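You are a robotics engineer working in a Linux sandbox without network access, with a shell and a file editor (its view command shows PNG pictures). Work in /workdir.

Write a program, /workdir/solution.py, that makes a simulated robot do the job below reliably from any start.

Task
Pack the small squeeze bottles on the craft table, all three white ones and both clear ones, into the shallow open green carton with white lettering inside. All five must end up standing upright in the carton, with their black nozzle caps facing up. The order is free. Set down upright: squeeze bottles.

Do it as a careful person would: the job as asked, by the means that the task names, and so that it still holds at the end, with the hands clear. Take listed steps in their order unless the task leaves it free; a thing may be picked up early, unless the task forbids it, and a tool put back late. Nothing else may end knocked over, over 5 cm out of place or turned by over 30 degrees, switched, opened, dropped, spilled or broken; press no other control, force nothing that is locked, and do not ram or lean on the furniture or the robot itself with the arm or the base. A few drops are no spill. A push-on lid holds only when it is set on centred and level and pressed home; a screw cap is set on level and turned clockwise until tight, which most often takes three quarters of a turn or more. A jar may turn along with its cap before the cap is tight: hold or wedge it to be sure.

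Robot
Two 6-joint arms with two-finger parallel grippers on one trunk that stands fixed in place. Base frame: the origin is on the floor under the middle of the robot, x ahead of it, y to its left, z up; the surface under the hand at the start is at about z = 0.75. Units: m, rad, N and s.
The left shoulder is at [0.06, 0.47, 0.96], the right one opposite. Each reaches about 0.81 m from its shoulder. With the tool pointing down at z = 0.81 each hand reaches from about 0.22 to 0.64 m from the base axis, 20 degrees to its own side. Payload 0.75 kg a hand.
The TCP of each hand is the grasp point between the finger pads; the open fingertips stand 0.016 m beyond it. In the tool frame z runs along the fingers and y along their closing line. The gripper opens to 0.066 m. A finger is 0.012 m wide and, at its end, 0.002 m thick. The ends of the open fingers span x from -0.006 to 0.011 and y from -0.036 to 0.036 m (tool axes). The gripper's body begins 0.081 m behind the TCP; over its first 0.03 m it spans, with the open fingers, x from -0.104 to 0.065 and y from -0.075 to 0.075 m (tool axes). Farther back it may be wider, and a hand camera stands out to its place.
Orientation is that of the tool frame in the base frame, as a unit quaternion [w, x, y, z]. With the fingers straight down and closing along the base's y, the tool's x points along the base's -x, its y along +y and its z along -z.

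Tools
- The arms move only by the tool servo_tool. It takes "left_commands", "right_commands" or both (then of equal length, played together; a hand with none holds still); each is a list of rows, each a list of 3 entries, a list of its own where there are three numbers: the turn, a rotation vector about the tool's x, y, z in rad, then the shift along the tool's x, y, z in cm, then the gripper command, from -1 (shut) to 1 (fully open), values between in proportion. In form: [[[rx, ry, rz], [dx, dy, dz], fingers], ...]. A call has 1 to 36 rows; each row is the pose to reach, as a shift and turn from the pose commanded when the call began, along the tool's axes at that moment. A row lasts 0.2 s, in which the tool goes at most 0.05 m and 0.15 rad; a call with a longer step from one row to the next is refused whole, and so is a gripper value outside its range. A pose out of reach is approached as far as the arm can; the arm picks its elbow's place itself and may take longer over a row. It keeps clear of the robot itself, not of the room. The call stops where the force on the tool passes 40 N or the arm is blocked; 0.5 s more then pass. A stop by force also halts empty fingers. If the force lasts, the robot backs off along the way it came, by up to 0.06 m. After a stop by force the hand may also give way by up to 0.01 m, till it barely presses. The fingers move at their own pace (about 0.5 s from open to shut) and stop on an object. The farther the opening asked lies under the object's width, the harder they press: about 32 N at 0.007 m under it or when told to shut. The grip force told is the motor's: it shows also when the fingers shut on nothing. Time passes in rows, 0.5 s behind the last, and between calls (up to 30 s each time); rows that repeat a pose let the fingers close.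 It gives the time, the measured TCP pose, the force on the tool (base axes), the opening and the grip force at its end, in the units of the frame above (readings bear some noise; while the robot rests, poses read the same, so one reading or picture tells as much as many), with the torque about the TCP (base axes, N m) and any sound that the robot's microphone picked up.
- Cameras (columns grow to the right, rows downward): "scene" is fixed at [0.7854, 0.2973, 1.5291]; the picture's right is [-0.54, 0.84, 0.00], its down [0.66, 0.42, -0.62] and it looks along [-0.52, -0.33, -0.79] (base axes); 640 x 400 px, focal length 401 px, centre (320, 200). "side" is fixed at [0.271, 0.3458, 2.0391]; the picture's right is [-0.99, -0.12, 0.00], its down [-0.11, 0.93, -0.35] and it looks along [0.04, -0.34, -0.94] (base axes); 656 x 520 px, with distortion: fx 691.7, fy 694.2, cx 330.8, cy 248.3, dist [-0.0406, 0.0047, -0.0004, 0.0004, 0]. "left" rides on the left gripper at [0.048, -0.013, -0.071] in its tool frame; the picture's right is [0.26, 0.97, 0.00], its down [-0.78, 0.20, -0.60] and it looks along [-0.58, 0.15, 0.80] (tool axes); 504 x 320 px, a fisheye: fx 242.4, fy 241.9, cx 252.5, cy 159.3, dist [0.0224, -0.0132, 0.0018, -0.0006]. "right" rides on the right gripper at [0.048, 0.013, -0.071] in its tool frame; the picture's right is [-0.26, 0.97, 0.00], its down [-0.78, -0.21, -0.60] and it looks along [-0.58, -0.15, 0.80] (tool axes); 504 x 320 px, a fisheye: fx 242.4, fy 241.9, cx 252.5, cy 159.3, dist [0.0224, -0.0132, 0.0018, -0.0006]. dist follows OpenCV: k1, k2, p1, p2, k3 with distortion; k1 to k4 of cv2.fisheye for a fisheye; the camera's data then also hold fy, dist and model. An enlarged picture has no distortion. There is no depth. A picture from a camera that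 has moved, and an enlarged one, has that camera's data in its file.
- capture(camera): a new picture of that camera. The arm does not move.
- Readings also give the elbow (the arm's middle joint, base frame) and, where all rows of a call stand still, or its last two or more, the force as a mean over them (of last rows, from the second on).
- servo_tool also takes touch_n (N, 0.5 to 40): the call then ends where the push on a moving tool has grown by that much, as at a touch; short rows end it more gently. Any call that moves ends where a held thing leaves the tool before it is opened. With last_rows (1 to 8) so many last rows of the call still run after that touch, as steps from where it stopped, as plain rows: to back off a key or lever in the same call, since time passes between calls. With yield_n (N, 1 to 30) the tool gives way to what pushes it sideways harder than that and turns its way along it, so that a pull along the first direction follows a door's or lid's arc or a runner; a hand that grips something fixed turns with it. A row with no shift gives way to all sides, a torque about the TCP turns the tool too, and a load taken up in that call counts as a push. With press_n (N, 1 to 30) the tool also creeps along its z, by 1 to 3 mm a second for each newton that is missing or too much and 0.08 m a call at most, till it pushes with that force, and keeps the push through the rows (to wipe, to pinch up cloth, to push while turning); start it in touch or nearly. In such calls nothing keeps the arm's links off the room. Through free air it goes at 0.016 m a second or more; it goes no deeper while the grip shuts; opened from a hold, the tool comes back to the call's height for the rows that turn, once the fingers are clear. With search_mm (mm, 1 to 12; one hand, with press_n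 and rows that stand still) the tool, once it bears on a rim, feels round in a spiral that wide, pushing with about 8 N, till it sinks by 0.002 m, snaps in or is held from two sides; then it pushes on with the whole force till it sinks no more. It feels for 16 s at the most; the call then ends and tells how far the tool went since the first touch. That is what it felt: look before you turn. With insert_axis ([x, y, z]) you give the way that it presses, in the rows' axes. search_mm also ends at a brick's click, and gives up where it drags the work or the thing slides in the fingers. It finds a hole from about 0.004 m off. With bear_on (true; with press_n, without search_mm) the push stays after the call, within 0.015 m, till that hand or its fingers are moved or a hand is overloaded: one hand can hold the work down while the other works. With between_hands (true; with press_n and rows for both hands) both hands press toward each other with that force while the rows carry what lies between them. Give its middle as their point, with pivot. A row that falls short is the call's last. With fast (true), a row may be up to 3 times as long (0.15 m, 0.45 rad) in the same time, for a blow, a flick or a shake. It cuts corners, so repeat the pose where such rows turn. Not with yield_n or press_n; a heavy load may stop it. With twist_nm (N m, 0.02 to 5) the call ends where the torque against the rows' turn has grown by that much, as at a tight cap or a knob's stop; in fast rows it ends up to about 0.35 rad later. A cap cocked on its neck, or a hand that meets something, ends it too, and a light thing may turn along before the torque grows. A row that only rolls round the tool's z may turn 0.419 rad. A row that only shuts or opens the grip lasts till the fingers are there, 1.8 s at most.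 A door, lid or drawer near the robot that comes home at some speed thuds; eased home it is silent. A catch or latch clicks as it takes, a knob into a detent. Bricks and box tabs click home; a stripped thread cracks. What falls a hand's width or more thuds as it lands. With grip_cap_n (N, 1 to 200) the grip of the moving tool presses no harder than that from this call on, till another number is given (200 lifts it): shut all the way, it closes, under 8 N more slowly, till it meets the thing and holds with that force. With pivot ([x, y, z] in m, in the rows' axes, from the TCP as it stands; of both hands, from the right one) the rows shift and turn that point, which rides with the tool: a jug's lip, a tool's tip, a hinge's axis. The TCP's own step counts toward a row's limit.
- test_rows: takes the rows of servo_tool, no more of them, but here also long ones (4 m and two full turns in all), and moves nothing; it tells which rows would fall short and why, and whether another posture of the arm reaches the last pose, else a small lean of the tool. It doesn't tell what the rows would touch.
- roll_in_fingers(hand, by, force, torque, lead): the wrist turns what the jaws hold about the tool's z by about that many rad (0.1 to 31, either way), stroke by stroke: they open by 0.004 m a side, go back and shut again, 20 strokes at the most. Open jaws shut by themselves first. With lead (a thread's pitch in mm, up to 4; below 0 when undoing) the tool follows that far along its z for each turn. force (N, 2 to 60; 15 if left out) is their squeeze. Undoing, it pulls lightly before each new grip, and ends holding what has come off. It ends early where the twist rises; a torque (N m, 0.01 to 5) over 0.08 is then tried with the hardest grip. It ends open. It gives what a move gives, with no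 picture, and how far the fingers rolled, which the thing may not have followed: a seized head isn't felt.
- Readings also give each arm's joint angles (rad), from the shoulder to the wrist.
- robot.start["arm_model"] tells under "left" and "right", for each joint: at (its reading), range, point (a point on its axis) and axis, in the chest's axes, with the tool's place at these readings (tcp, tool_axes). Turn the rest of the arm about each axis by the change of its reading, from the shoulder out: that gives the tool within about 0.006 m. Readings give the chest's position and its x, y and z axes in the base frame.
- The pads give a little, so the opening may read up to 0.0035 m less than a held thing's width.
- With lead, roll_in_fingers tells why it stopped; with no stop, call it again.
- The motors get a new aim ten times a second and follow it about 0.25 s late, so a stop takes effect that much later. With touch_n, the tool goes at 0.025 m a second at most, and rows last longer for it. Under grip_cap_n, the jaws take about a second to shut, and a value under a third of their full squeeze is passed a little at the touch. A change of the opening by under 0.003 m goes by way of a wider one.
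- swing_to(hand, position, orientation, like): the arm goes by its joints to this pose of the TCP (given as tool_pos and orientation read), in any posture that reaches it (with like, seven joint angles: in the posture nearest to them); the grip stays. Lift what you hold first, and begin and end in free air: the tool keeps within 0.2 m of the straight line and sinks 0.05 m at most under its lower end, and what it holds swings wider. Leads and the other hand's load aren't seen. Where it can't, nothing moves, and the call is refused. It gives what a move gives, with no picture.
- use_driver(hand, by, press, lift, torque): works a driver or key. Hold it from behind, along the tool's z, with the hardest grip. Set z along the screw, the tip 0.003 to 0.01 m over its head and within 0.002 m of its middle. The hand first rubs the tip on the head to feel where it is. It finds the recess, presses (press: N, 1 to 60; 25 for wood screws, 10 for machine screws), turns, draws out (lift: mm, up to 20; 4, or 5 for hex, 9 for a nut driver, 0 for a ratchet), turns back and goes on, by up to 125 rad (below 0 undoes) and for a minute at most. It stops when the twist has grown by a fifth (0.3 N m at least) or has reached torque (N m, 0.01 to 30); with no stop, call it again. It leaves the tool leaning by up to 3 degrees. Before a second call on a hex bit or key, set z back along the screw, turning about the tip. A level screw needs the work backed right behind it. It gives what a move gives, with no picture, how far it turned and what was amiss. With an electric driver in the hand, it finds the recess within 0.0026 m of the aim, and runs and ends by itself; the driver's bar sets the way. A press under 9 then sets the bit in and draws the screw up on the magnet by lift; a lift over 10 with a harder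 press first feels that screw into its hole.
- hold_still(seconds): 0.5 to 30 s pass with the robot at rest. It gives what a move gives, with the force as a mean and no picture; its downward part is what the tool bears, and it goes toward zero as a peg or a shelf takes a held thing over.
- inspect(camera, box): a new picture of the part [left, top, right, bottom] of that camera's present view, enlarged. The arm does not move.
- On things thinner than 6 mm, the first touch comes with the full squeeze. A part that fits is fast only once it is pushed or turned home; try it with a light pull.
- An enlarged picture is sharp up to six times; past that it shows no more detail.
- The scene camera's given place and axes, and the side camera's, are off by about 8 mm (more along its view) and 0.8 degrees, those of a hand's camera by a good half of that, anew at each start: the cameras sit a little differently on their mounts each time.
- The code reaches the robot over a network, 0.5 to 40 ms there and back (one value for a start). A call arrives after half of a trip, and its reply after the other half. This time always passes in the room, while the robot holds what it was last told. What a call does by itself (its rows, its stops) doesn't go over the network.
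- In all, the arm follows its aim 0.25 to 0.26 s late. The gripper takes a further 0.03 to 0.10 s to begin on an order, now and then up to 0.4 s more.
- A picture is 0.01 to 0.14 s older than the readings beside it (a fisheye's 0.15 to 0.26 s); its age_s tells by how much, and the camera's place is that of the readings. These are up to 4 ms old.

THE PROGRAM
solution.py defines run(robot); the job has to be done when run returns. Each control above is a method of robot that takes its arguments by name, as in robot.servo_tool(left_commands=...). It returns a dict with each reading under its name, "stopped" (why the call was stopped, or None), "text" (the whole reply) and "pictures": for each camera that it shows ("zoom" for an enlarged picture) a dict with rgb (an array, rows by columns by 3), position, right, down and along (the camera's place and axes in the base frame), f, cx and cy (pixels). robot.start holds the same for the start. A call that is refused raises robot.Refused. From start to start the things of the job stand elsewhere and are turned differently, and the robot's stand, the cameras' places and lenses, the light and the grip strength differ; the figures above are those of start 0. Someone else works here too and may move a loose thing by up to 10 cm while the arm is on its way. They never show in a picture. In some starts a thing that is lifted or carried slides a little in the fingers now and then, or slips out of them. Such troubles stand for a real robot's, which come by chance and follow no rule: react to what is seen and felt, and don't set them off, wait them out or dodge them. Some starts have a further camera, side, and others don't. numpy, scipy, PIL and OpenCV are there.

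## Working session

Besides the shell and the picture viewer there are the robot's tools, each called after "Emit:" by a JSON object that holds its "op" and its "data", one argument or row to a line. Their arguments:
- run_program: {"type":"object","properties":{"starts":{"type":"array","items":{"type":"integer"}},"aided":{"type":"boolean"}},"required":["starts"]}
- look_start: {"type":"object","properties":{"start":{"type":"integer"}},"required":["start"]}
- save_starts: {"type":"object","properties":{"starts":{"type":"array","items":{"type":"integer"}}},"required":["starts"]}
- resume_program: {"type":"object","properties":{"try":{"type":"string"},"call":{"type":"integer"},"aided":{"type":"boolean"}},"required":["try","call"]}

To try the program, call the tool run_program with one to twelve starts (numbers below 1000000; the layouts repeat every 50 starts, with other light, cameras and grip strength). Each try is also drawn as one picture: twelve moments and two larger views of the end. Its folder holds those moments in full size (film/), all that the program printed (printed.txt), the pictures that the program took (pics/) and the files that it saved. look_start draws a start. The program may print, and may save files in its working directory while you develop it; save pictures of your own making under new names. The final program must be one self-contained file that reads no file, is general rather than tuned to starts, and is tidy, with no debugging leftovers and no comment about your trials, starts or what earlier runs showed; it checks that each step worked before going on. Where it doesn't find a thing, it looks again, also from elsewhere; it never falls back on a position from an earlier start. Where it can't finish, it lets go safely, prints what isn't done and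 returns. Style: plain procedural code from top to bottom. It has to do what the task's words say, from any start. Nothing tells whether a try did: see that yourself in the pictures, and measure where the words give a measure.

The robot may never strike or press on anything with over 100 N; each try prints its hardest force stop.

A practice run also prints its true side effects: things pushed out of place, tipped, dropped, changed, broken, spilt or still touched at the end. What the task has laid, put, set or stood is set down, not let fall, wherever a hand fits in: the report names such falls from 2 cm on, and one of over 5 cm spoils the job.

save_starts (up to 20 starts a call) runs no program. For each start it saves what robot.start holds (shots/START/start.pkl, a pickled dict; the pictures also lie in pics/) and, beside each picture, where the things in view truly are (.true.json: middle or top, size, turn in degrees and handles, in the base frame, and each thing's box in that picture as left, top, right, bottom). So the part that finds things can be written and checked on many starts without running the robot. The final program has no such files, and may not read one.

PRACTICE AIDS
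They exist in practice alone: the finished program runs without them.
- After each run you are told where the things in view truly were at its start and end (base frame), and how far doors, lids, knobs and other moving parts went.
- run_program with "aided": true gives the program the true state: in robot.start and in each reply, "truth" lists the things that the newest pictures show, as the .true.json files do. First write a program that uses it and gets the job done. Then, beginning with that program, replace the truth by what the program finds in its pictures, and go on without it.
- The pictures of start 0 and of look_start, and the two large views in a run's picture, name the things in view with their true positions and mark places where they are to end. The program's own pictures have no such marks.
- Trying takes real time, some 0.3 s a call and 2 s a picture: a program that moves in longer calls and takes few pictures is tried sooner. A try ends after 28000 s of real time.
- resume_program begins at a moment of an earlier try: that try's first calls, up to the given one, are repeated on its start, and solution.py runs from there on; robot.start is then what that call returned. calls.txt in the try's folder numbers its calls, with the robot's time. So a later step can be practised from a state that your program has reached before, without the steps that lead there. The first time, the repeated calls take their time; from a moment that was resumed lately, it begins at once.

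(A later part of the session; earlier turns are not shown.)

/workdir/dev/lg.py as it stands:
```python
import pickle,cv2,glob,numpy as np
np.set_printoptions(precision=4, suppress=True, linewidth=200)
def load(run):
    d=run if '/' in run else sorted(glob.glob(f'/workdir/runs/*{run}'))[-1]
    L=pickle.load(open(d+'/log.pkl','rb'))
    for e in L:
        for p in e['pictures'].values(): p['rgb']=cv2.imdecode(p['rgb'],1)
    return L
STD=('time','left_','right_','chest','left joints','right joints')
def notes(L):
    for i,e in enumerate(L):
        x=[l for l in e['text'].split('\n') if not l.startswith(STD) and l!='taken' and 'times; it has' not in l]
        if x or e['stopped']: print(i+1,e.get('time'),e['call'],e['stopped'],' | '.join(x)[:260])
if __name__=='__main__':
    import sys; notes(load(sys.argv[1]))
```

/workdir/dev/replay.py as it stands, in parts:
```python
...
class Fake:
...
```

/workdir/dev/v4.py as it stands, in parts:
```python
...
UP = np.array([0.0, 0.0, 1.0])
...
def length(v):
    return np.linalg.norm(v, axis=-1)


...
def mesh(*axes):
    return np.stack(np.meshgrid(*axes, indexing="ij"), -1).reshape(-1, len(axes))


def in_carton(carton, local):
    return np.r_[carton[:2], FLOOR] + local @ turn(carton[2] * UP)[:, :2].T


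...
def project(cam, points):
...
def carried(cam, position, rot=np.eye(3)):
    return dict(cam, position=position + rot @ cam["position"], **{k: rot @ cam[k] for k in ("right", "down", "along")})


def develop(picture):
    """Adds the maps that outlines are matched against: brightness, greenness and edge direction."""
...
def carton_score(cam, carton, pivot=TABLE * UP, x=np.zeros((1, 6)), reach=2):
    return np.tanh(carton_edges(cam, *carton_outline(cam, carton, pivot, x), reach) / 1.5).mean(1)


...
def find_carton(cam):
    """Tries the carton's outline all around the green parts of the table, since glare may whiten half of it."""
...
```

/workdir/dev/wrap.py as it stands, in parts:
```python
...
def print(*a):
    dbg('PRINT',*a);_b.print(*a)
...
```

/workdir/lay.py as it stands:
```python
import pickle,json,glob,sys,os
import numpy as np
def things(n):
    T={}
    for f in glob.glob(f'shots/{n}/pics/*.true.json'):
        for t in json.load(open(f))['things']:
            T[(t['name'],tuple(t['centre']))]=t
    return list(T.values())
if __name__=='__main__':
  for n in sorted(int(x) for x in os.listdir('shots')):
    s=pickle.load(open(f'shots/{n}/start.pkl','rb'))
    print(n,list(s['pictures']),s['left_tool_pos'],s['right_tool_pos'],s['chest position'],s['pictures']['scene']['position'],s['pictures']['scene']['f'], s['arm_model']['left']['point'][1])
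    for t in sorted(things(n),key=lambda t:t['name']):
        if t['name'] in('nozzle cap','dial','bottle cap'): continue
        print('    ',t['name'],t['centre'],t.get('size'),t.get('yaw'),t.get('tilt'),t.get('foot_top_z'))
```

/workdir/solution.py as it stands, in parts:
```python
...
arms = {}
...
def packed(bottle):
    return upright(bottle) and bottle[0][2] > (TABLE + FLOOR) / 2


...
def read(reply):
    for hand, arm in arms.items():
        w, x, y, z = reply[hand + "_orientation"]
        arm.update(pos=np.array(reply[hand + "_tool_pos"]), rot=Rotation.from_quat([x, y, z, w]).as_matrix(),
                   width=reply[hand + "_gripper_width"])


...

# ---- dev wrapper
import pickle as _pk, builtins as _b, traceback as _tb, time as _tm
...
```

```bash
cd /workdir; cat > t33.py <<'E'
import sys,pickle,glob;sys.path.insert(0,'dev')
import numpy as np;np.set_printoptions(precision=3,suppress=True,linewidth=200)
for d in sorted(glob.glob('runs/*/log.pkl')):
    L=pickle.load(open(d,'rb'))
    if L[0].get('truth') is None: continue
    last=None;ev=[]
    T0=L[0]['truth']
    pos={}
    for i,e in enumerate(L):
        for t in e.get('truth') or []:
            k=t.get('id',t['name']);p=np.array(t.get('centre') or t.get('middle') or t.get('top'))
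            pos.setdefault(t['name'],[])
            P=pos[t['name']]
            if 'squeeze' in t['name']:
                if abs(p[2]-0.794)<0.001 and all(np.linalg.norm(p-q)>0.006 for q,_ in P): P.append((p,i))
            elif all(np.linalg.norm(p-q)>0.012 for q,_ in P): P.append((p,i))
    out=[(n,[(q.round(3).tolist(),i) for q,i in P if i>0]) for n,P in pos.items() if len(P)>1 and any(i>0 for _,i in P) and ('squeeze' in n or 'carton' in n or len(P)>1)]
    print(d.split('/')[1],str([o for o in out if 'brush' not in o[0]])[:330])
E
python3 t33.py
cat > t34.py <<'E'
import sys,pickle,glob;sys.path.insert(0,'dev')
import numpy as np;np.set_printoptions(precision=3,suppress=True,linewidth=200)
import importlib
v=importlib.import_module(sys.argv[1]);globals().update(vars(v))
from lay import things
for n in list(range(20))+list(range(500,520)):
    s=pickle.load(open(f'shots/{n}/start.pkl','rb'));out=[]
    for name in ('scene','side'):
        p=s['pictures'][name];cam=develop(p);c,sc=find_carton(cam)
        t=[t for t in things(n) if 'carton' in t['name']][0];true=np.r_[t['centre'][:2],np.radians(t['yaw'])]
        pts=np.array([in_carton(true,np.array([a*0.14,b*0.1]))+z*UP for a in(-1,1) for b in (-1,1) for z in (-0.03,0.02)])
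        rgb=p['rgb'].copy();cv2.fillConvexPoly(rgb,cv2.convexHull(project(cam,pts).astype(np.int32)),(35,33,32))
        f,fs=find_carton(develop(dict(p,rgb=rgb)))
        out.append('%s true %.2f err %2.0f false %.2f %s'%(name,sc,1000*length((c-true)[:2]),fs,f[:2].round(2)))
    print(n,*out)
E
python3 t34.py v4
```

```text
002_start0 [('clear plastic cup', [([0.813, -0.123, 0.809], 9), ([0.813, -0.123, 0.794], 17)])]
003_start16 [('clear plastic cup', [([0.763, -0.074, 0.809], 40), ([0.763, -0.074, 0.794], 40)])]
003_start8 []
004_start0 [('nozzle cap', [([0.414, 0.127, 1.008], 22), ([0.572, 0.095, 1.014], 25), ([0.575, 0.094, 0.907], 30), ([0.573, 0.096, 0.893], 34), ([0.574, 0.096, 0.878], 36), ([0.271, -0.225, 0.902], 98), ([0.376, -0.166, 0.944], 101), ([0.598, -0.046, 0.886], 106), ([0.535, -0.133, 0.766], 106), ([0.601, -0.045, 0.874], 111), ([0.414, -0.24
006_start1 [('nozzle cap', [([0.271, -0.212, 0.988], 23), ([0.646, 0.058, 1.022], 24), ([0.63, 0.059, 0.997], 29), ([0.624, 0.059, 0.889], 30), ([0.624, 0.059, 0.875], 34), ([0.638, -0.097, 0.999], 60), ([0.613, -0.017, 1.017], 61), ([0.616, -0.014, 0.899], 67), ([0.613, -0.016, 0.884], 71), ([0.301, 0.168, 1.009], 99), ([0.564, 0.017, 1.0
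006_start2 [('nozzle cap', [([0.263, -0.131, 1.006], 23), ([0.538, -0.049, 1.019], 24), ([0.544, -0.046, 0.902], 30), ([0.542, -0.047, 0.886], 34), ([0.545, -0.045, 0.874], 37), ([0.383, -0.232, 1.007], 66), ([0.504, -0.108, 1.019], 67), ([0.501, -0.11, 0.999], 72), ([0.499, -0.109, 0.901], 73), ([0.497, -0.111, 0.886], 77), ([0.502, -0.10
006_start3 [('nozzle cap', [([0.309, -0.287, 1.009], 20), ([0.558, -0.07, 1.016], 21), ([0.562, -0.069, 0.898], 27), ([0.561, -0.07, 0.884], 31), ([0.313, -0.061, 0.996], 58), ([0.489, -0.071, 1.016], 59), ([0.492, -0.072, 0.898], 65), ([0.492, -0.072, 0.884], 69), ([0.236, -0.141, 1.005], 96), ([0.421, -0.068, 1.018], 97), ([0.424, -0.069
006_start4 []
006_start5 [('nozzle cap', [([0.321, 0.341, 1.008], 23), ([0.597, 0.045, 1.015], 24), ([0.596, 0.042, 0.895], 30), ([0.595, 0.044, 0.878], 35), ([0.318, 0.107, 0.995], 60), ([0.523, 0.064, 1.012], 61), ([0.529, 0.064, 0.897], 67), ([0.529, 0.064, 0.885], 71), ([0.404, -0.215, 0.998], 97), ([0.499, -0.003, 1.02], 98), ([0.503, 0.007, 0.905]
006_start6 [('nozzle cap', [([0.239, -0.042, 1.001], 20), ([0.521, 0.074, 1.026], 21), ([0.525, 0.074, 0.905], 27), ([0.526, 0.075, 0.892], 31), ([0.526, 0.075, 0.878], 33), ([0.384, 0.337, 1.01], 59), ([0.452, 0.104, 1.023], 60), ([0.457, 0.1, 0.904], 66), ([0.454, 0.1, 0.89], 70), ([0.455, 0.099, 0.877], 72), ([0.326, -0.128, 1.003], 98)
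007_start10 [('nozzle cap', [([0.308, 0.398, 1.011], 24), ([0.474, 0.221, 1.018], 25), ([0.479, 0.218, 0.9], 31), ([0.478, 0.218, 0.887], 35), ([0.477, 0.219, 0.875], 37), ([0.223, 0.061, 1.002], 66), ([0.451, 0.137, 1.023], 67), ([0.457, 0.134, 0.901], 73), ([0.455, 0.136, 0.887], 77), ([0.454, 0.136, 0.875], 79), ([0.376, -0.053, 1.0], 10
007_start11 [('nozzle cap', [([0.331, -0.128, 0.98], 27), ([0.537, 0.051, 1.009], 28), ([0.541, 0.044, 0.893], 34), ([0.54, 0.045, 0.878], 38), ([0.44, -0.201, 1.008], 70), ([0.511, -0.024, 1.021], 71), ([0.513, -0.026, 0.904], 77), ([0.512, -0.028, 0.89], 81), ([0.512, -0.029, 0.875], 83), ([0.433, 0.312, 1.006], 112), ([0.478, 0.08, 1.018
007_start12 [('white squeeze bottle', [([0.252, 0.138, 0.794], 32)]), ('nozzle cap', [([0.246, 0.144, 1.002], 25), ([0.252, 0.14, 0.989], 26), ([0.255, 0.144, 0.978], 58), ([0.571, -0.076, 1.007], 59), ([0.566, -0.076, 0.888], 65), ([0.565, -0.073, 0.876], 72), ([0.285, -0.17, 1.003], 105), ([0.496, -0.071, 1.011], 106), ([0.496, -0.071, 0.
007_start13 [('nozzle cap', [([0.252, 0.052, 1.006], 27), ([0.571, -0.043, 1.022], 28), ([0.552, -0.051, 1.0], 33), ([0.551, -0.05, 0.896], 34), ([0.548, -0.051, 0.88], 38), ([0.36, -0.114, 0.984], 68), ([0.545, 0.029, 1.015], 69), ([0.549, 0.028, 0.897], 75), ([0.549, 0.03, 0.884], 79), ([0.381, -0.186, 1.007], 109), ([0.492, -0.031, 1.019
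007_start14 [('nozzle cap', [([0.289, 0.335, 1.015], 24), ([0.491, 0.141, 1.02], 25), ([0.492, 0.14, 0.899], 31), ([0.493, 0.138, 0.887], 35), ([0.493, 0.138, 0.875], 37), ([0.235, 0.397, 1.011], 69), ([0.437, 0.084, 1.015], 70), ([0.442, 0.086, 0.899], 76), ([0.44, 0.087, 0.887], 80), ([0.441, 0.087, 0.875], 82), ([0.278, 0.065, 1.001], 11
007_start15 [('nozzle cap', [([0.231, -0.03, 1.001], 24), ([0.508, 0.067, 1.022], 25), ([0.51, 0.068, 0.901], 31), ([0.509, 0.068, 0.883], 36), ([0.269, 0.257, 1.013], 66), ([0.465, 0.123, 1.021], 67), ([0.469, 0.12, 0.902], 73), ([0.468, 0.121, 0.888], 77), ([0.468, 0.12, 0.875], 79), ([0.367, -0.134, 1.003], 108), ([0.428, 0.059, 1.019], 
007_start16 [('nozzle cap', [([0.239, -0.165, 0.994], 24), ([0.528, 0.05, 1.016], 25), ([0.52, 0.053, 0.993], 30), ([0.52, 0.055, 0.898], 31), ([0.52, 0.056, 0.879], 36), ([0.389, -0.142, 1.008], 67), ([0.48, -0.013, 1.025], 68), ([0.487, -0.007, 0.908], 74), ([0.487, -0.009, 0.891], 78), ([0.488, -0.009, 0.878], 80), ([0.366, 0.296, 1.013]
007_start4 [('green paint carton', [([0.557, -0.031, 0.768], 186)]), ('clear squeeze bottle', [([0.567, -0.091, 0.794], 175)]), ('nozzle cap', [([0.268, -0.251, 1.011], 24), ([0.616, -0.074, 0.977], 25), ([0.617, -0.072, 1.007], 28), ([0.558, -0.147, 0.8], 41), ([0.445, 0.175, 0.85], 47), ([0.425, 0.193, 1.0], 78), ([0.581, 0.057, 1.008], 
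007_start5 [('nozzle cap', [([0.35, -0.154, 0.974], 66), ([0.59, 0.051, 1.013], 67), ([0.588, 0.053, 0.996], 72), ([0.584, 0.051, 0.896], 73), ([0.582, 0.052, 0.879], 77), ([0.32, 0.345, 1.006], 107), ([0.527, 0.066, 1.016], 108), ([0.522, 0.063, 0.901], 114), ([0.522, 0.063, 0.884], 118), ([0.323, 0.102, 0.998], 149), ([0.529, -0.006, 1.0
007_start7 [('nozzle cap', [([0.293, -0.112, 0.984], 24), ([0.505, 0.094, 0.995], 25), ([0.5, 0.093, 0.9], 31), ([0.497, 0.095, 0.885], 35), ([0.501, 0.091, 0.874], 38), ([0.307, 0.213, 1.01], 69), ([0.443, 0.107, 1.022], 70), ([0.446, 0.103, 0.904], 76), ([0.443, 0.105, 0.89], 80), ([0.444, 0.105, 0.875], 82), ([0.274, 0.326, 1.012], 111)
007_start8 [('nozzle cap', [([0.424, -0.075, 0.983], 24), ([0.603, 0.068, 1.011], 25), ([0.603, 0.068, 0.895], 31), ([0.603, 0.068, 0.881], 35), ([0.418, 0.224, 1.001], 65), ([0.534, 0.063, 1.016], 66), ([0.538, 0.057, 0.901], 72), ([0.538, 0.057, 0.886], 76), ([0.542, 0.054, 0.875], 79), ([0.345, -0.161, 1.0], 109), ([0.543, -0.012, 1.013
007_start9 [('nozzle cap', [([0.373, 0.246, 1.01], 25), ([0.367, 0.062, 1.024], 26), ([0.368, 0.06, 0.905], 32), ([0.366, 0.059, 0.891], 36), ([0.366, 0.059, 0.877], 38), ([0.502, 0.181, 0.995], 68), ([0.369, 0.13, 1.009], 69), ([0.369, 0.13, 0.902], 75), ([0.364, 0.129, 0.89], 79), ([0.365, 0.129, 0.876], 81), ([0.507, -0.141, 0.995], 110
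010_start150 [('white squeeze bottle', [([0.38, -0.02, 0.794], 196)]), ('nozzle cap', [([0.27, -0.233, 1.037], 39), ([0.278, -0.227, 1.045], 40), ([0.217, -0.336, 0.766], 41), ([0.31, 0.066, 1.022], 65), ([0.571, 0.1, 1.031], 66), ([0.574, 0.098, 1.009], 69), ([0.575, 0.098, 0.911], 71), ([0.574, 0.098, 0.896], 75), ([0.573, 0.098, 0.883], 7
010_start152 [('white squeeze bottle', [([0.327, 0.053, 0.794], 264), ([0.426, 0.112, 0.794], 308)]), ('clear squeeze bottle', [([0.33, 0.052, 0.794], 185)]), ('nozzle cap', [([0.267, -0.129, 1.024], 40), ([0.481, -0.059, 1.029], 41), ([0.483, -0.057, 0.874], 42), ([0.297, -0.065, 1.021], 65), ([0.521, -0.117, 1.027], 66), ([0.524, -0.115, 1
010_start153 [('white squeeze bottle', [([0.32, -0.167, 0.794], 82)]), ('clear squeeze bottle', [([0.505, 0.073, 0.794], 150)]), ('nozzle cap', [([0.308, -0.287, 1.03], 42), ([0.461, -0.153, 1.03], 43), ([0.376, -0.257, 0.768], 44), ([0.378, -0.262, 0.976], 68), ([0.319, -0.168, 1.028], 69), ([0.319, -0.167, 1.011], 72), ([0.322, -0.165, 0.8
010_start155 [('white squeeze bottle', [([0.369, 0.289, 0.794], 42), ([0.439, 0.212, 0.794], 134)]), ('nozzle cap', [([0.32, 0.346, 1.033], 40), ([0.369, 0.288, 1.037], 41), ([0.369, 0.289, 0.85], 42), ([0.351, -0.159, 1.035], 76), ([0.578, -0.014, 1.034], 77), ([0.58, -0.015, 1.015], 80), ([0.582, -0.011, 0.943], 82), ([0.582, -0.014, 0.993
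010_start156 [('clear squeeze bottle', [([0.372, 0.326, 0.794], 73)]), ('nozzle cap', [([0.24, -0.041, 1.024], 42), ([0.279, -0.027, 1.029], 43), ([0.188, -0.052, 0.825], 44), ([0.372, 0.326, 0.85], 73), ([0.323, -0.127, 1.018], 102), ([0.469, 0.019, 1.027], 103), ([0.476, 0.021, 1.015], 106), ([0.477, 0.019, 0.912], 108), ([0.475, 0.016, 0.
010_start157 [('white squeeze bottle', [([0.503, -0.066, 0.794], 171), ([0.267, 0.321, 0.794], 254)]), ('clear squeeze bottle', [([0.329, -0.075, 0.794], 47)]), ('nozzle cap', [([0.314, -0.219, 0.85], 4), ([0.29, -0.111, 0.85], 4), ([0.529, -0.119, 0.85], 11), ([0.289, -0.114, 1.007], 45), ([0.329, -0.076, 1.01], 46), ([0.329, -0.075, 0.85],
012_start200 [('white squeeze bottle', [([0.393, 0.001, 0.794], 227), ([0.264, -0.227, 0.794], 265), ([0.413, 0.002, 0.794], 381)]), ('clear squeeze bottle', [([0.419, -0.172, 0.794], 40), ([0.415, 0.137, 0.794], 105)]), ('nozzle cap', [([0.419, -0.172, 0.85], 40), ([0.311, 0.066, 1.023], 64), ([0.569, 0.089, 1.032], 67), ([0.574, 0.09, 1.01
012_start201 [('white squeeze bottle', [([0.338, -0.104, 0.794], 131), ([0.428, 0.254, 0.794], 289)]), ('clear squeeze bottle', [([0.379, 0.195, 0.794], 244)]), ('nozzle cap', [([0.417, 0.172, 1.019], 40), ([0.654, 0.059, 1.025], 43), ([0.659, 0.054, 1.008], 46), ([0.657, 0.053, 0.909], 48), ([0.658, 0.055, 0.888], 52), ([0.661, 0.057, 0.875
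012_start202 [('clear squeeze bottle', [([0.282, -0.006, 0.794], 154), ([0.299, -0.012, 0.794], 223)]), ('nozzle cap', [([0.266, -0.127, 1.024], 41), ([0.539, -0.053, 1.028], 44), ([0.54, -0.05, 1.014], 47), ([0.54, -0.049, 0.91], 49), ([0.537, -0.052, 0.894], 53), ([0.537, -0.053, 0.88], 55), ([0.331, -0.154, 0.766], 83), ([0.382, -0.234, 1
012_start206 [('white squeeze bottle', [([0.381, -0.226, 0.794], 194), ([0.281, -0.129, 0.794], 298)]), ('nozzle cap', [([0.237, -0.041, 1.029], 40), ([0.237, -0.042, 1.041], 43), ([0.494, 0.041, 1.03], 44), ([0.498, 0.039, 1.015], 47), ([0.5, 0.042, 0.907], 49), ([0.501, 0.048, 0.893], 53), ([0.501, 0.049, 0.875], 56), ([0.325, -0.127, 1.02
012_start209 [('white squeeze bottle', [([0.455, 0.297, 0.794], 170), ([0.511, -0.13, 0.794], 495)]), ('nozzle cap', [([0.371, 0.247, 1.028], 54), ([0.355, 0.093, 1.033], 57), ([0.352, 0.087, 1.018], 60), ([0.354, 0.086, 0.913], 62), ([0.365, 0.099, 0.894], 66), ([0.365, 0.1, 0.882], 68), ([0.371, 0.1, 1.011], 117), ([0.39, 0.082, 1.016], 11
012_start211 [('clear squeeze bottle', [([0.489, -0.29, 0.794], 130)]), ('nozzle cap', [([0.329, -0.131, 0.996], 39), ([0.33, -0.131, 1.018], 42), ([0.546, 0.063, 1.019], 43), ([0.551, 0.062, 1.003], 46), ([0.548, 0.063, 0.907], 48), ([0.549, 0.065, 0.894], 52), ([0.55, 0.065, 0.877], 55), ([0.421, -0.113, 1.012], 82), ([0.458, -0.07, 1.03],
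012_start213 [('white squeeze bottle', [([0.408, -0.096, 0.794], 84)]), ('clear squeeze bottle', [([0.401, 0.222, 0.794], 193)]), ('nozzle cap', [([0.388, -0.188, 1.026], 40), ([0.575, -0.04, 1.025], 43), ([0.577, -0.039, 1.01], 46), ([0.578, -0.038, 0.913], 48), ([0.576, -0.037, 0.896], 52), ([0.576, -0.036, 0.884], 54), ([0.359, -0.112, 1.
012_start215 [('nozzle cap', [([0.266, 0.366, 1.039], 46), ([0.509, 0.067, 1.03], 49), ([0.51, 0.065, 1.017], 52), ([0.511, 0.065, 0.909], 54), ([0.51, 0.07, 0.895], 58), ([0.51, 0.069, 0.882], 60), ([0.232, -0.028, 1.017], 90), ([0.43, 0.099, 1.019], 91), ([0.431, 0.098, 0.874], 92), ([0.27, 0.256, 1.032], 115), ([0.386, 0.128, 1.029], 118)
0 scene true 0.89 err 10 false 0.16 [ 0.78 -0.39] side true 0.87 err  9 false 0.22 [ 0.8  -0.34]
1 scene true 0.90 err 19 false 0.16 [ 0.63 -0.  ] side true 0.80 err  8 false 0.15 [ 0.69 -0.36]
2 scene true 0.94 err 10 false 0.27 [ 0.8  -0.26] side true 0.66 err  6 false 0.19 [ 0.75 -0.27]
3 scene true 0.94 err  8 false 0.19 [ 0.57 -0.44] side true 0.70 err 16 false 0.17 [ 0.8  -0.19]
4 scene true 0.93 err  8 false 0.18 [ 0.63 -0.06] side true 0.49 err  4 false 0.16 [ 0.79 -0.36]
5 scene true 0.88 err  6 false 0.22 [0.75 0.26] side true 0.63 err 10 false 0.25 [ 0.8  -0.22]
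6 scene true 0.79 err 13 false 0.21 [0.7  0.22] side true 0.56 err  9 false 0.20 [ 0.71 -0.26]
7 scene true 0.96 err 17 false 0.23 [ 0.8  -0.28] side true 0.73 err 14 false 0.17 [ 0.72 -0.4 ]
8 scene true 0.89 err 12 false 0.13 [0.76 0.11] side true 0.67 err  9 false 0.15 [ 0.71 -0.44]
9 scene true 0.93 err 11 false 0.12 [0.75 0.12] side true 0.74 err  9 false 0.11 [ 0.61 -0.38]
10 scene true 0.82 err  6 false 0.00 [0. 0.] side true 0.77 err  1 false 0.17 [ 0.63 -0.42]
11 scene true 0.64 err  5 false 0.16 [0.69 0.12] side true 0.93 err  5 false 0.09 [ 0.67 -0.39]
12 scene true 0.91 err 15 false 0.22 [ 0.79 -0.33] side true 0.95 err  2 false 0.16 [ 0.73 -0.44]
13 scene true 0.86 err 22 false 0.18 [0.76 0.11] side true 0.61 err  8 false 0.13 [ 0.62 -0.41]
14 scene true 0.97 err  2 false 0.00 [0. 0.] side true 0.67 err  3 false 0.21 [ 0.57 -0.36]
15 scene true 0.94 err 23 false 0.14 [0.57 0.08] side true 0.59 err 16 false 0.19 [0.54 0.06]
16 scene true 0.83 err 17 false 0.19 [0.54 0.04] side true 0.92 err  2 false 0.23 [ 0.8 -0.3]
17 scene true 0.73 err 19 false 0.00 [0. 0.] side true 0.95 err  3 false 0.12 [0.65 0.09]
18 scene true 0.85 err 18 false 0.22 [0.62 0.16] side true 0.77 err  8 false 0.11 [ 0.71 -0.38]
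19 scene true 0.90 err 19 false 0.20 [ 0.81 -0.32] side true 0.49 err  8 false 0.11 [ 0.77 -0.31]
500 scene true 0.76 err 14 false 0.19 [ 0.75 -0.3 ] side true 0.50 err 14 false 0.19 [ 0.79 -0.33]
501 scene true 0.83 err 21 false 0.00 [0. 0.] side true 0.93 err  9 false 0.10 [ 0.78 -0.28]
502 scene true 0.87 err 15 false 0.17 [0.71 0.19] side true 0.61 err  3 false 0.14 [ 0.78 -0.29]
503 scene true 0.83 err 12 false 0.27 [ 0.72 -0.46] side true 0.49 err 17 false 0.27 [ 0.79 -0.26]
504 scene true 0.82 err 32 false 0.36 [ 0.61 -0.07] side true 0.79 err  6 false 0.25 [ 0.62 -0.06]
505 scene true 0.94 err 20 false 0.00 [0. 0.] side true 0.69 err  4 false 0.18 [ 0.8  -0.11]
506 scene true 0.92 err  9 false 0.35 [ 0.8  -0.32] side true 0.68 err  7 false 0.19 [ 0.76 -0.28]
507 scene true 0.93 err  7 false 0.25 [0.57 0.05] side true 0.65 err  4 false 0.23 [ 0.77 -0.28]
508 scene true 0.75 err  6 false 0.15 [ 0.79 -0.26] side true 0.60 err  5 false 0.11 [ 0.72 -0.37]
509 scene true 0.93 err 28 false 0.08 [0.71 0.07] side true 0.31 err  5 false 0.17 [ 0.74 -0.42]
510 scene true 0.62 err  7 false 0.14 [ 0.61 -0.46] side true 0.85 err 10 false 0.14 [0.71 0.23]
511 scene true 0.82 err 11 false 0.15 [0.7 0.1] side true 0.96 err 12 false 0.10 [ 0.69 -0.36]
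512 scene true 0.92 err 15 false 0.13 [ 0.61 -0.39] side true 0.74 err  6 false 0.11 [ 0.56 -0.45]
513 scene true 0.80 err  9 false 0.15 [0.6 0. ] side true 0.96 err  7 false 0.17 [ 0.68 -0.34]
514 scene true 0.95 err  8 false 0.00 [0. 0.] side true 0.69 err  4 false 0.29 [ 0.78 -0.24]
515 scene true 0.95 err  9 false 0.00 [0. 0.] side true 0.93 err  8 false 0.19 [ 0.77 -0.15]
516 scene true 0.85 err 11 false 0.24 [ 0.81 -0.25] side true 0.81 err  7 false 0.27 [ 0.77 -0.27]
517 scene true 0.91 err 32 false 0.03 [ 0.74 -0.2 ] side true 0.89 err  8 false 0.40 [0.59 0.1 ]
518 scene true 0.95 err 15 false 0.12 [ 0.77 -0.17] side true 0.55 err 12 false 0.25 [ 0.77 -0.22]
519 scene true 0.78 err 22 false 0.14 [ 0.74 -0.02] side true 0.59 err 14 false 0.14 [ 0.61 -0.45]
```

```bash
cd /workdir; cat dev/replay.py dev/sumry.py; for f in runs/0{09,10,12}_*/dbg.txt; do grep -v " move " $f | grep -B1 " align " | awk '/ held /{h=1;next} / align /{for(i=1;i<=NF;i++) if($i=="offset") print (h?"put":"first"), $(i-1); h=0; next} {h=0}'; done | sort -k1,1 -k2,2n | awk '{c[$1]++; if(c[$1]<=10) printf "%s %.2f  ",$1,$2} END{for(k in c) print k,c[k]}'
```

```text
import sys; sys.path.insert(0,'/workdir/dev')
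import numpy as np, cv2, importlib, types, pickle
from lg import load
class Refused(Exception): pass
class Fake:
    def __init__(s,L): s.L=L; s.i=1; s.start=L[0]; s.Refused=Refused
    def __getattr__(s,n):
        def f(**k):
            e=s.L[s.i]; s.i+=1
            assert e['call']==n,(s.i,e['call'],n)
            return e
        return f
if __name__=='__main__':
    import v3 as V
    V.dbg=lambda *a:None
    out=[]
    for run in sys.argv[2:]:
        L=load(run); R=Fake(L); V.arms.clear()
        cl,si=V.check_load,V.sight
        def check_load(robot,hand):
            ld=V.arms[hand]['load']; r=cl(robot,hand)
            out.append(dict(kind='held',run=run,n=R.i,hand=hand,guess=ld,fit=V.arms[hand]['load'],mount=V.arms[hand]['mount'],pic=L[R.i-1]['pictures'][hand],up=V.UP@(V.arms[hand]['rot']@V.arms[hand]['skew'])))
            return r
        def sight(robot,hand,bottle,radius,level):
            sk=V.arms[hand]['skew']; r=si(robot,hand,bottle,radius,level); a=V.arms[hand]
            out.append(dict(kind='look',run=run,n=R.i,hand=hand,guess=bottle,fit=r,mount=a['mount'],pic=L[R.i-1]['pictures'][hand],pos=a['pos'],axes=a['rot']@sk,radius=radius,level=level))
            return r
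        V.check_load,V.sight=check_load,sight
        try: V.run(R)
        except Exception as e: print(run,'ERR',repr(e)[:200])
        V.check_load,V.sight=cl,si
    pickle.dump(out,open(sys.argv[1],'wb'))
import sys,glob,re,numpy as np
for d in sorted(glob.glob(f'/workdir/runs/{sys.argv[1]}_start*')):
    T=open(d+'/dbg.txt').read().split('\n')
    ev=[l[:170] for l in T if re.search('FAILED|DISTURBED|STOPPED|UNREACH|Traceback|Error|out of reach|RECOVER',l)]
    looks=[max(float(x) for x in re.findall(r'\] (-?\d\.\d\d)',l)) for l in T if ' look ' in l]
    held=[float(l.split('] ')[-1].split()[0]) for l in T if ' held ' in l]
    slides=[np.abs(np.array(l.split('[')[1].split(']')[0].split(),float)).max() for l in T if ' held ' in l]
    H=[float(T[i].split(' h ')[1]) for i in range(len(T)-2) if ' down ' in T[i] and ' down ' not in T[i+2]]
    cams=[l.split()[3] for l in T if ' bottle ' in l and l.split()[2]=='bottle']
    print(d.split('/')[-1],T[-2].split()[0],'plans',sum(' plan ' in l for l in T),'look min %.2f held min %.2f slide %.1f'%(min(looks+[9]),min(held+[9]),max(slides+[0])),'h',np.round(H).astype(int).tolist(),'cams',{c:cams.count(c) for c in set(cams)})
    for l in ev[:int(sys.argv[2]) if len(sys.argv)>2 else 6]: print('     ',l)
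first 0.27  first 0.29  first 0.47  first 0.56  first 0.58  first 0.59  first 0.59  first 0.60  first 0.60  first 0.60  put 0.10  put 0.11  put 0.13  put 0.15  put 0.16  put 0.17  put 0.17  put 0.17  put 0.17  put 0.18  put 98
first 47
```

```bash
cd /workdir; cat > t35.py <<'E'
import sys,pickle,types;sys.path.insert(0,'dev')
import numpy as np,cv2
from lg import load
from replay import Fake
out=[]
for run in sys.argv[2:]:
    src=open(f'runs/{run}/solution.py').read().split('# ---- dev wrapper')[0]
    V=types.ModuleType('v');exec(src,V.__dict__);V.dbg=lambda *a:None;V.print=lambda *a:None
    L=load(run);R=Fake(L);cl,pt=V.check_load,V.put;S={}
    def put(robot,step,carton,bottles):
        S.update(carton=carton,k=0,packed=V.packed(step['goal']));return pt(robot,step,carton,bottles)
    def check_load(robot,hand):
        r=cl(robot,hand);S['k']+=1;a=V.arms[hand]
        if r is not None and S['k']>=2 and S['packed']:
            out.append(dict(run=run,n=R.i,k=S['k'],carton=S['carton'],offset=a['offset'].copy(),pos=a['pos'].copy(),cam={k:(v.astype(np.float16) if k in('green','bright') else v) for k,v in r.items() if k not in('rgb','colour','light','flow')}))
        return r
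    V.put,V.check_load=put,check_load
    try: V.run(R)
    except Exception as e: print(run,'ERR',repr(e)[:200])
    print(run,len(out),flush=True)
pickle.dump(out,open(sys.argv[1],'wb'))
E
(timeout 560 python3 t35.py p0.pkl 012_start202 012_start206 012_start211 > o0.txt 2>&1 & timeout 560 python3 t35.py p1.pkl 012_start213 012_start201 012_start215 > o1.txt 2>&1; wait); cat o0.txt o1.txt
```

```text
012_start202 11
012_start206 21
012_start211 29
012_start213 10
012_start201 20
012_start215 26
```

```bash
cd /workdir; cat > t36.py <<'E'
import sys,pickle,time;sys.path.insert(0,'dev')
from v4 import *
np.set_printoptions(precision=3,suppress=True,linewidth=200)
S=pickle.load(open('p0.pkl','rb'))+pickle.load(open('p1.pkl','rb'))
rng=np.random.default_rng(0)
steps=np.arange(-0.108,0.11,0.006);G=mesh(steps,steps,[0],[0],[0],[0]);near=length(G)<0.02
for s in S:
    cam=dict(s['cam']);cam['green']=cam['green'].astype(np.float32);cam['bright']=cam['bright'].astype(np.float32)
    cam=carried(cam,-s['offset']);o=[]
    for d in (0,0.03,0.05,0.08,0.1):
        a=rng.uniform(0,6.3);c=s['carton']+[d*np.cos(a),d*np.sin(a),rng.normal(0,0.1)*(d>0)]
        t=time.time();sc=carton_score(cam,c,x=G,reach=8)
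        o.append('%.2f/%.2f'%(sc[near].max(),sc[~near].max()))
    print(s['run'][-3:],s['k'],*o)
print(time.time()-t)
E
python3 t36.py
```

```text
202 2 0.00/0.06 0.00/0.07 0.00/0.08 0.00/0.00 0.00/0.00
202 3 0.08/0.10 0.07/0.09 0.06/0.08 0.05/0.09 0.01/0.09
202 2 0.13/0.18 0.13/0.17 0.08/0.16 -0.01/0.17 0.05/0.16
202 3 0.26/0.28 0.10/0.27 0.17/0.28 0.12/0.26 0.16/0.25
202 2 0.25/0.20 0.25/0.26 0.07/0.26 0.14/0.23 0.13/0.24
202 3 0.36/0.33 0.25/0.35 0.18/0.36 0.17/0.34 0.05/0.30
202 2 0.29/0.30 0.26/0.30 0.04/0.30 0.17/0.30 0.06/0.23
202 3 0.31/0.28 0.26/0.29 0.19/0.31 0.03/0.21 0.26/0.28
202 2 0.06/0.11 0.06/0.08 0.06/0.08 0.00/0.11 0.06/0.10
202 2 0.16/0.12 0.13/0.16 0.07/0.14 0.08/0.17 0.04/0.13
202 3 0.23/0.24 0.20/0.24 0.10/0.27 0.10/0.25 0.03/0.23
206 2 0.08/0.12 0.02/0.12 0.02/0.14 0.06/0.13 0.02/0.14
206 3 0.30/0.25 0.25/0.25 0.12/0.24 0.13/0.29 0.12/0.31
206 2 0.25/0.31 0.11/0.30 0.30/0.28 0.02/0.31 0.11/0.25
206 3 0.27/0.32 0.24/0.29 0.29/0.27 0.04/0.29 0.07/0.32
206 2 0.02/0.29 0.19/0.28 0.27/0.20 0.09/0.30 0.07/0.16
206 3 0.21/0.25 0.27/0.23 0.06/0.22 0.12/0.25 0.10/0.26
206 2 0.33/0.31 0.09/0.30 0.09/0.30 0.20/0.31 0.11/0.29
206 3 0.31/0.29 0.31/0.31 0.18/0.30 0.05/0.32 0.08/0.29
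206 2 0.22/0.30 0.23/0.28 0.10/0.28 0.15/0.30 0.17/0.28
206 3 0.28/0.28 0.25/0.27 0.18/0.21 0.10/0.27 0.01/0.18
211 2 0.07/0.11 0.06/0.14 0.01/0.15 -0.01/0.14 0.10/0.15
211 3 0.42/0.24 0.37/0.33 0.16/0.42 0.04/0.38 0.13/0.42
211 2 0.01/0.13 0.03/0.13 0.10/0.12 0.13/0.12 0.02/0.12
211 3 0.17/0.24 0.10/0.21 0.14/0.21 0.12/0.21 0.05/0.20
211 2 0.14/0.20 0.13/0.20 0.12/0.20 0.00/0.22 0.09/0.22
211 3 0.23/0.21 0.13/0.16 0.11/0.17 0.13/0.16 0.02/0.24
211 2 0.35/0.31 0.07/0.35 0.13/0.30 0.06/0.37 0.01/0.34
211 3 0.34/0.34 0.26/0.31 0.25/0.35 0.08/0.34 0.04/0.20
213 2 0.00/0.07 0.00/0.02 0.00/0.00 0.00/0.16 0.00/0.05
213 3 0.25/0.26 0.07/0.26 0.04/0.19 0.00/0.24 0.04/0.20
213 2 0.16/0.20 0.17/0.20 0.20/0.18 0.03/0.20 0.03/0.18
213 3 0.31/0.29 0.28/0.29 0.11/0.27 0.10/0.30 0.03/0.23
213 2 0.14/0.16 0.11/0.16 0.05/0.16 0.11/0.15 -0.01/0.16
213 3 0.37/0.30 0.33/0.36 0.22/0.32 0.12/0.36 0.05/0.30
213 2 0.32/0.25 0.26/0.32 0.15/0.32 0.05/0.31 0.05/0.27
213 3 0.35/0.23 0.25/0.36 0.16/0.36 0.13/0.36 0.06/0.28
213 2 0.21/0.21 0.16/0.20 0.12/0.20 0.20/0.21 0.08/0.19
213 3 0.30/0.20 0.19/0.29 0.10/0.28 0.02/0.24 0.06/0.25
201 2 0.00/0.02 0.00/0.02 0.00/0.00 0.00/0.00 0.00/0.08
201 3 0.18/0.17 0.10/0.18 0.08/0.16 0.09/0.17 0.02/0.19
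201 2 0.00/0.10 0.05/0.15 0.06/0.15 0.00/0.14 0.00/0.03
201 3 0.21/0.21 0.14/0.22 0.11/0.22 0.08/0.21 -0.03/0.25
201 2 0.11/0.14 0.09/0.11 0.00/0.18 0.07/0.19 0.00/0.10
201 3 0.30/0.25 0.24/0.28 0.10/0.22 0.16/0.29 0.07/0.27
201 2 0.00/0.07 0.00/0.07 0.00/0.05 0.04/0.12 -0.00/0.11
201 3 0.21/0.20 0.07/0.21 0.03/0.21 0.06/0.21 0.08/0.18
201 2 0.18/0.18 0.17/0.19 0.04/0.19 0.08/0.22 0.05/0.21
201 3 0.33/0.29 0.24/0.27 0.22/0.32 0.04/0.25 0.04/0.34
215 2 0.12/0.16 0.08/0.15 0.05/0.13 0.00/0.12 0.15/0.15
215 3 0.30/0.21 0.19/0.28 0.04/0.24 0.18/0.28 0.10/0.28
215 2 0.47/0.40 0.47/0.47 0.25/0.48 0.03/0.48 0.15/0.47
215 3 0.46/0.32 0.43/0.45 0.15/0.41 0.08/0.28 -0.01/0.43
215 2 0.11/0.16 0.11/0.16 0.12/0.14 0.14/0.17 0.05/0.15
215 3 0.34/0.35 0.26/0.42 0.24/0.32 0.22/0.33 -0.01/0.42
0.012458562850952148
```

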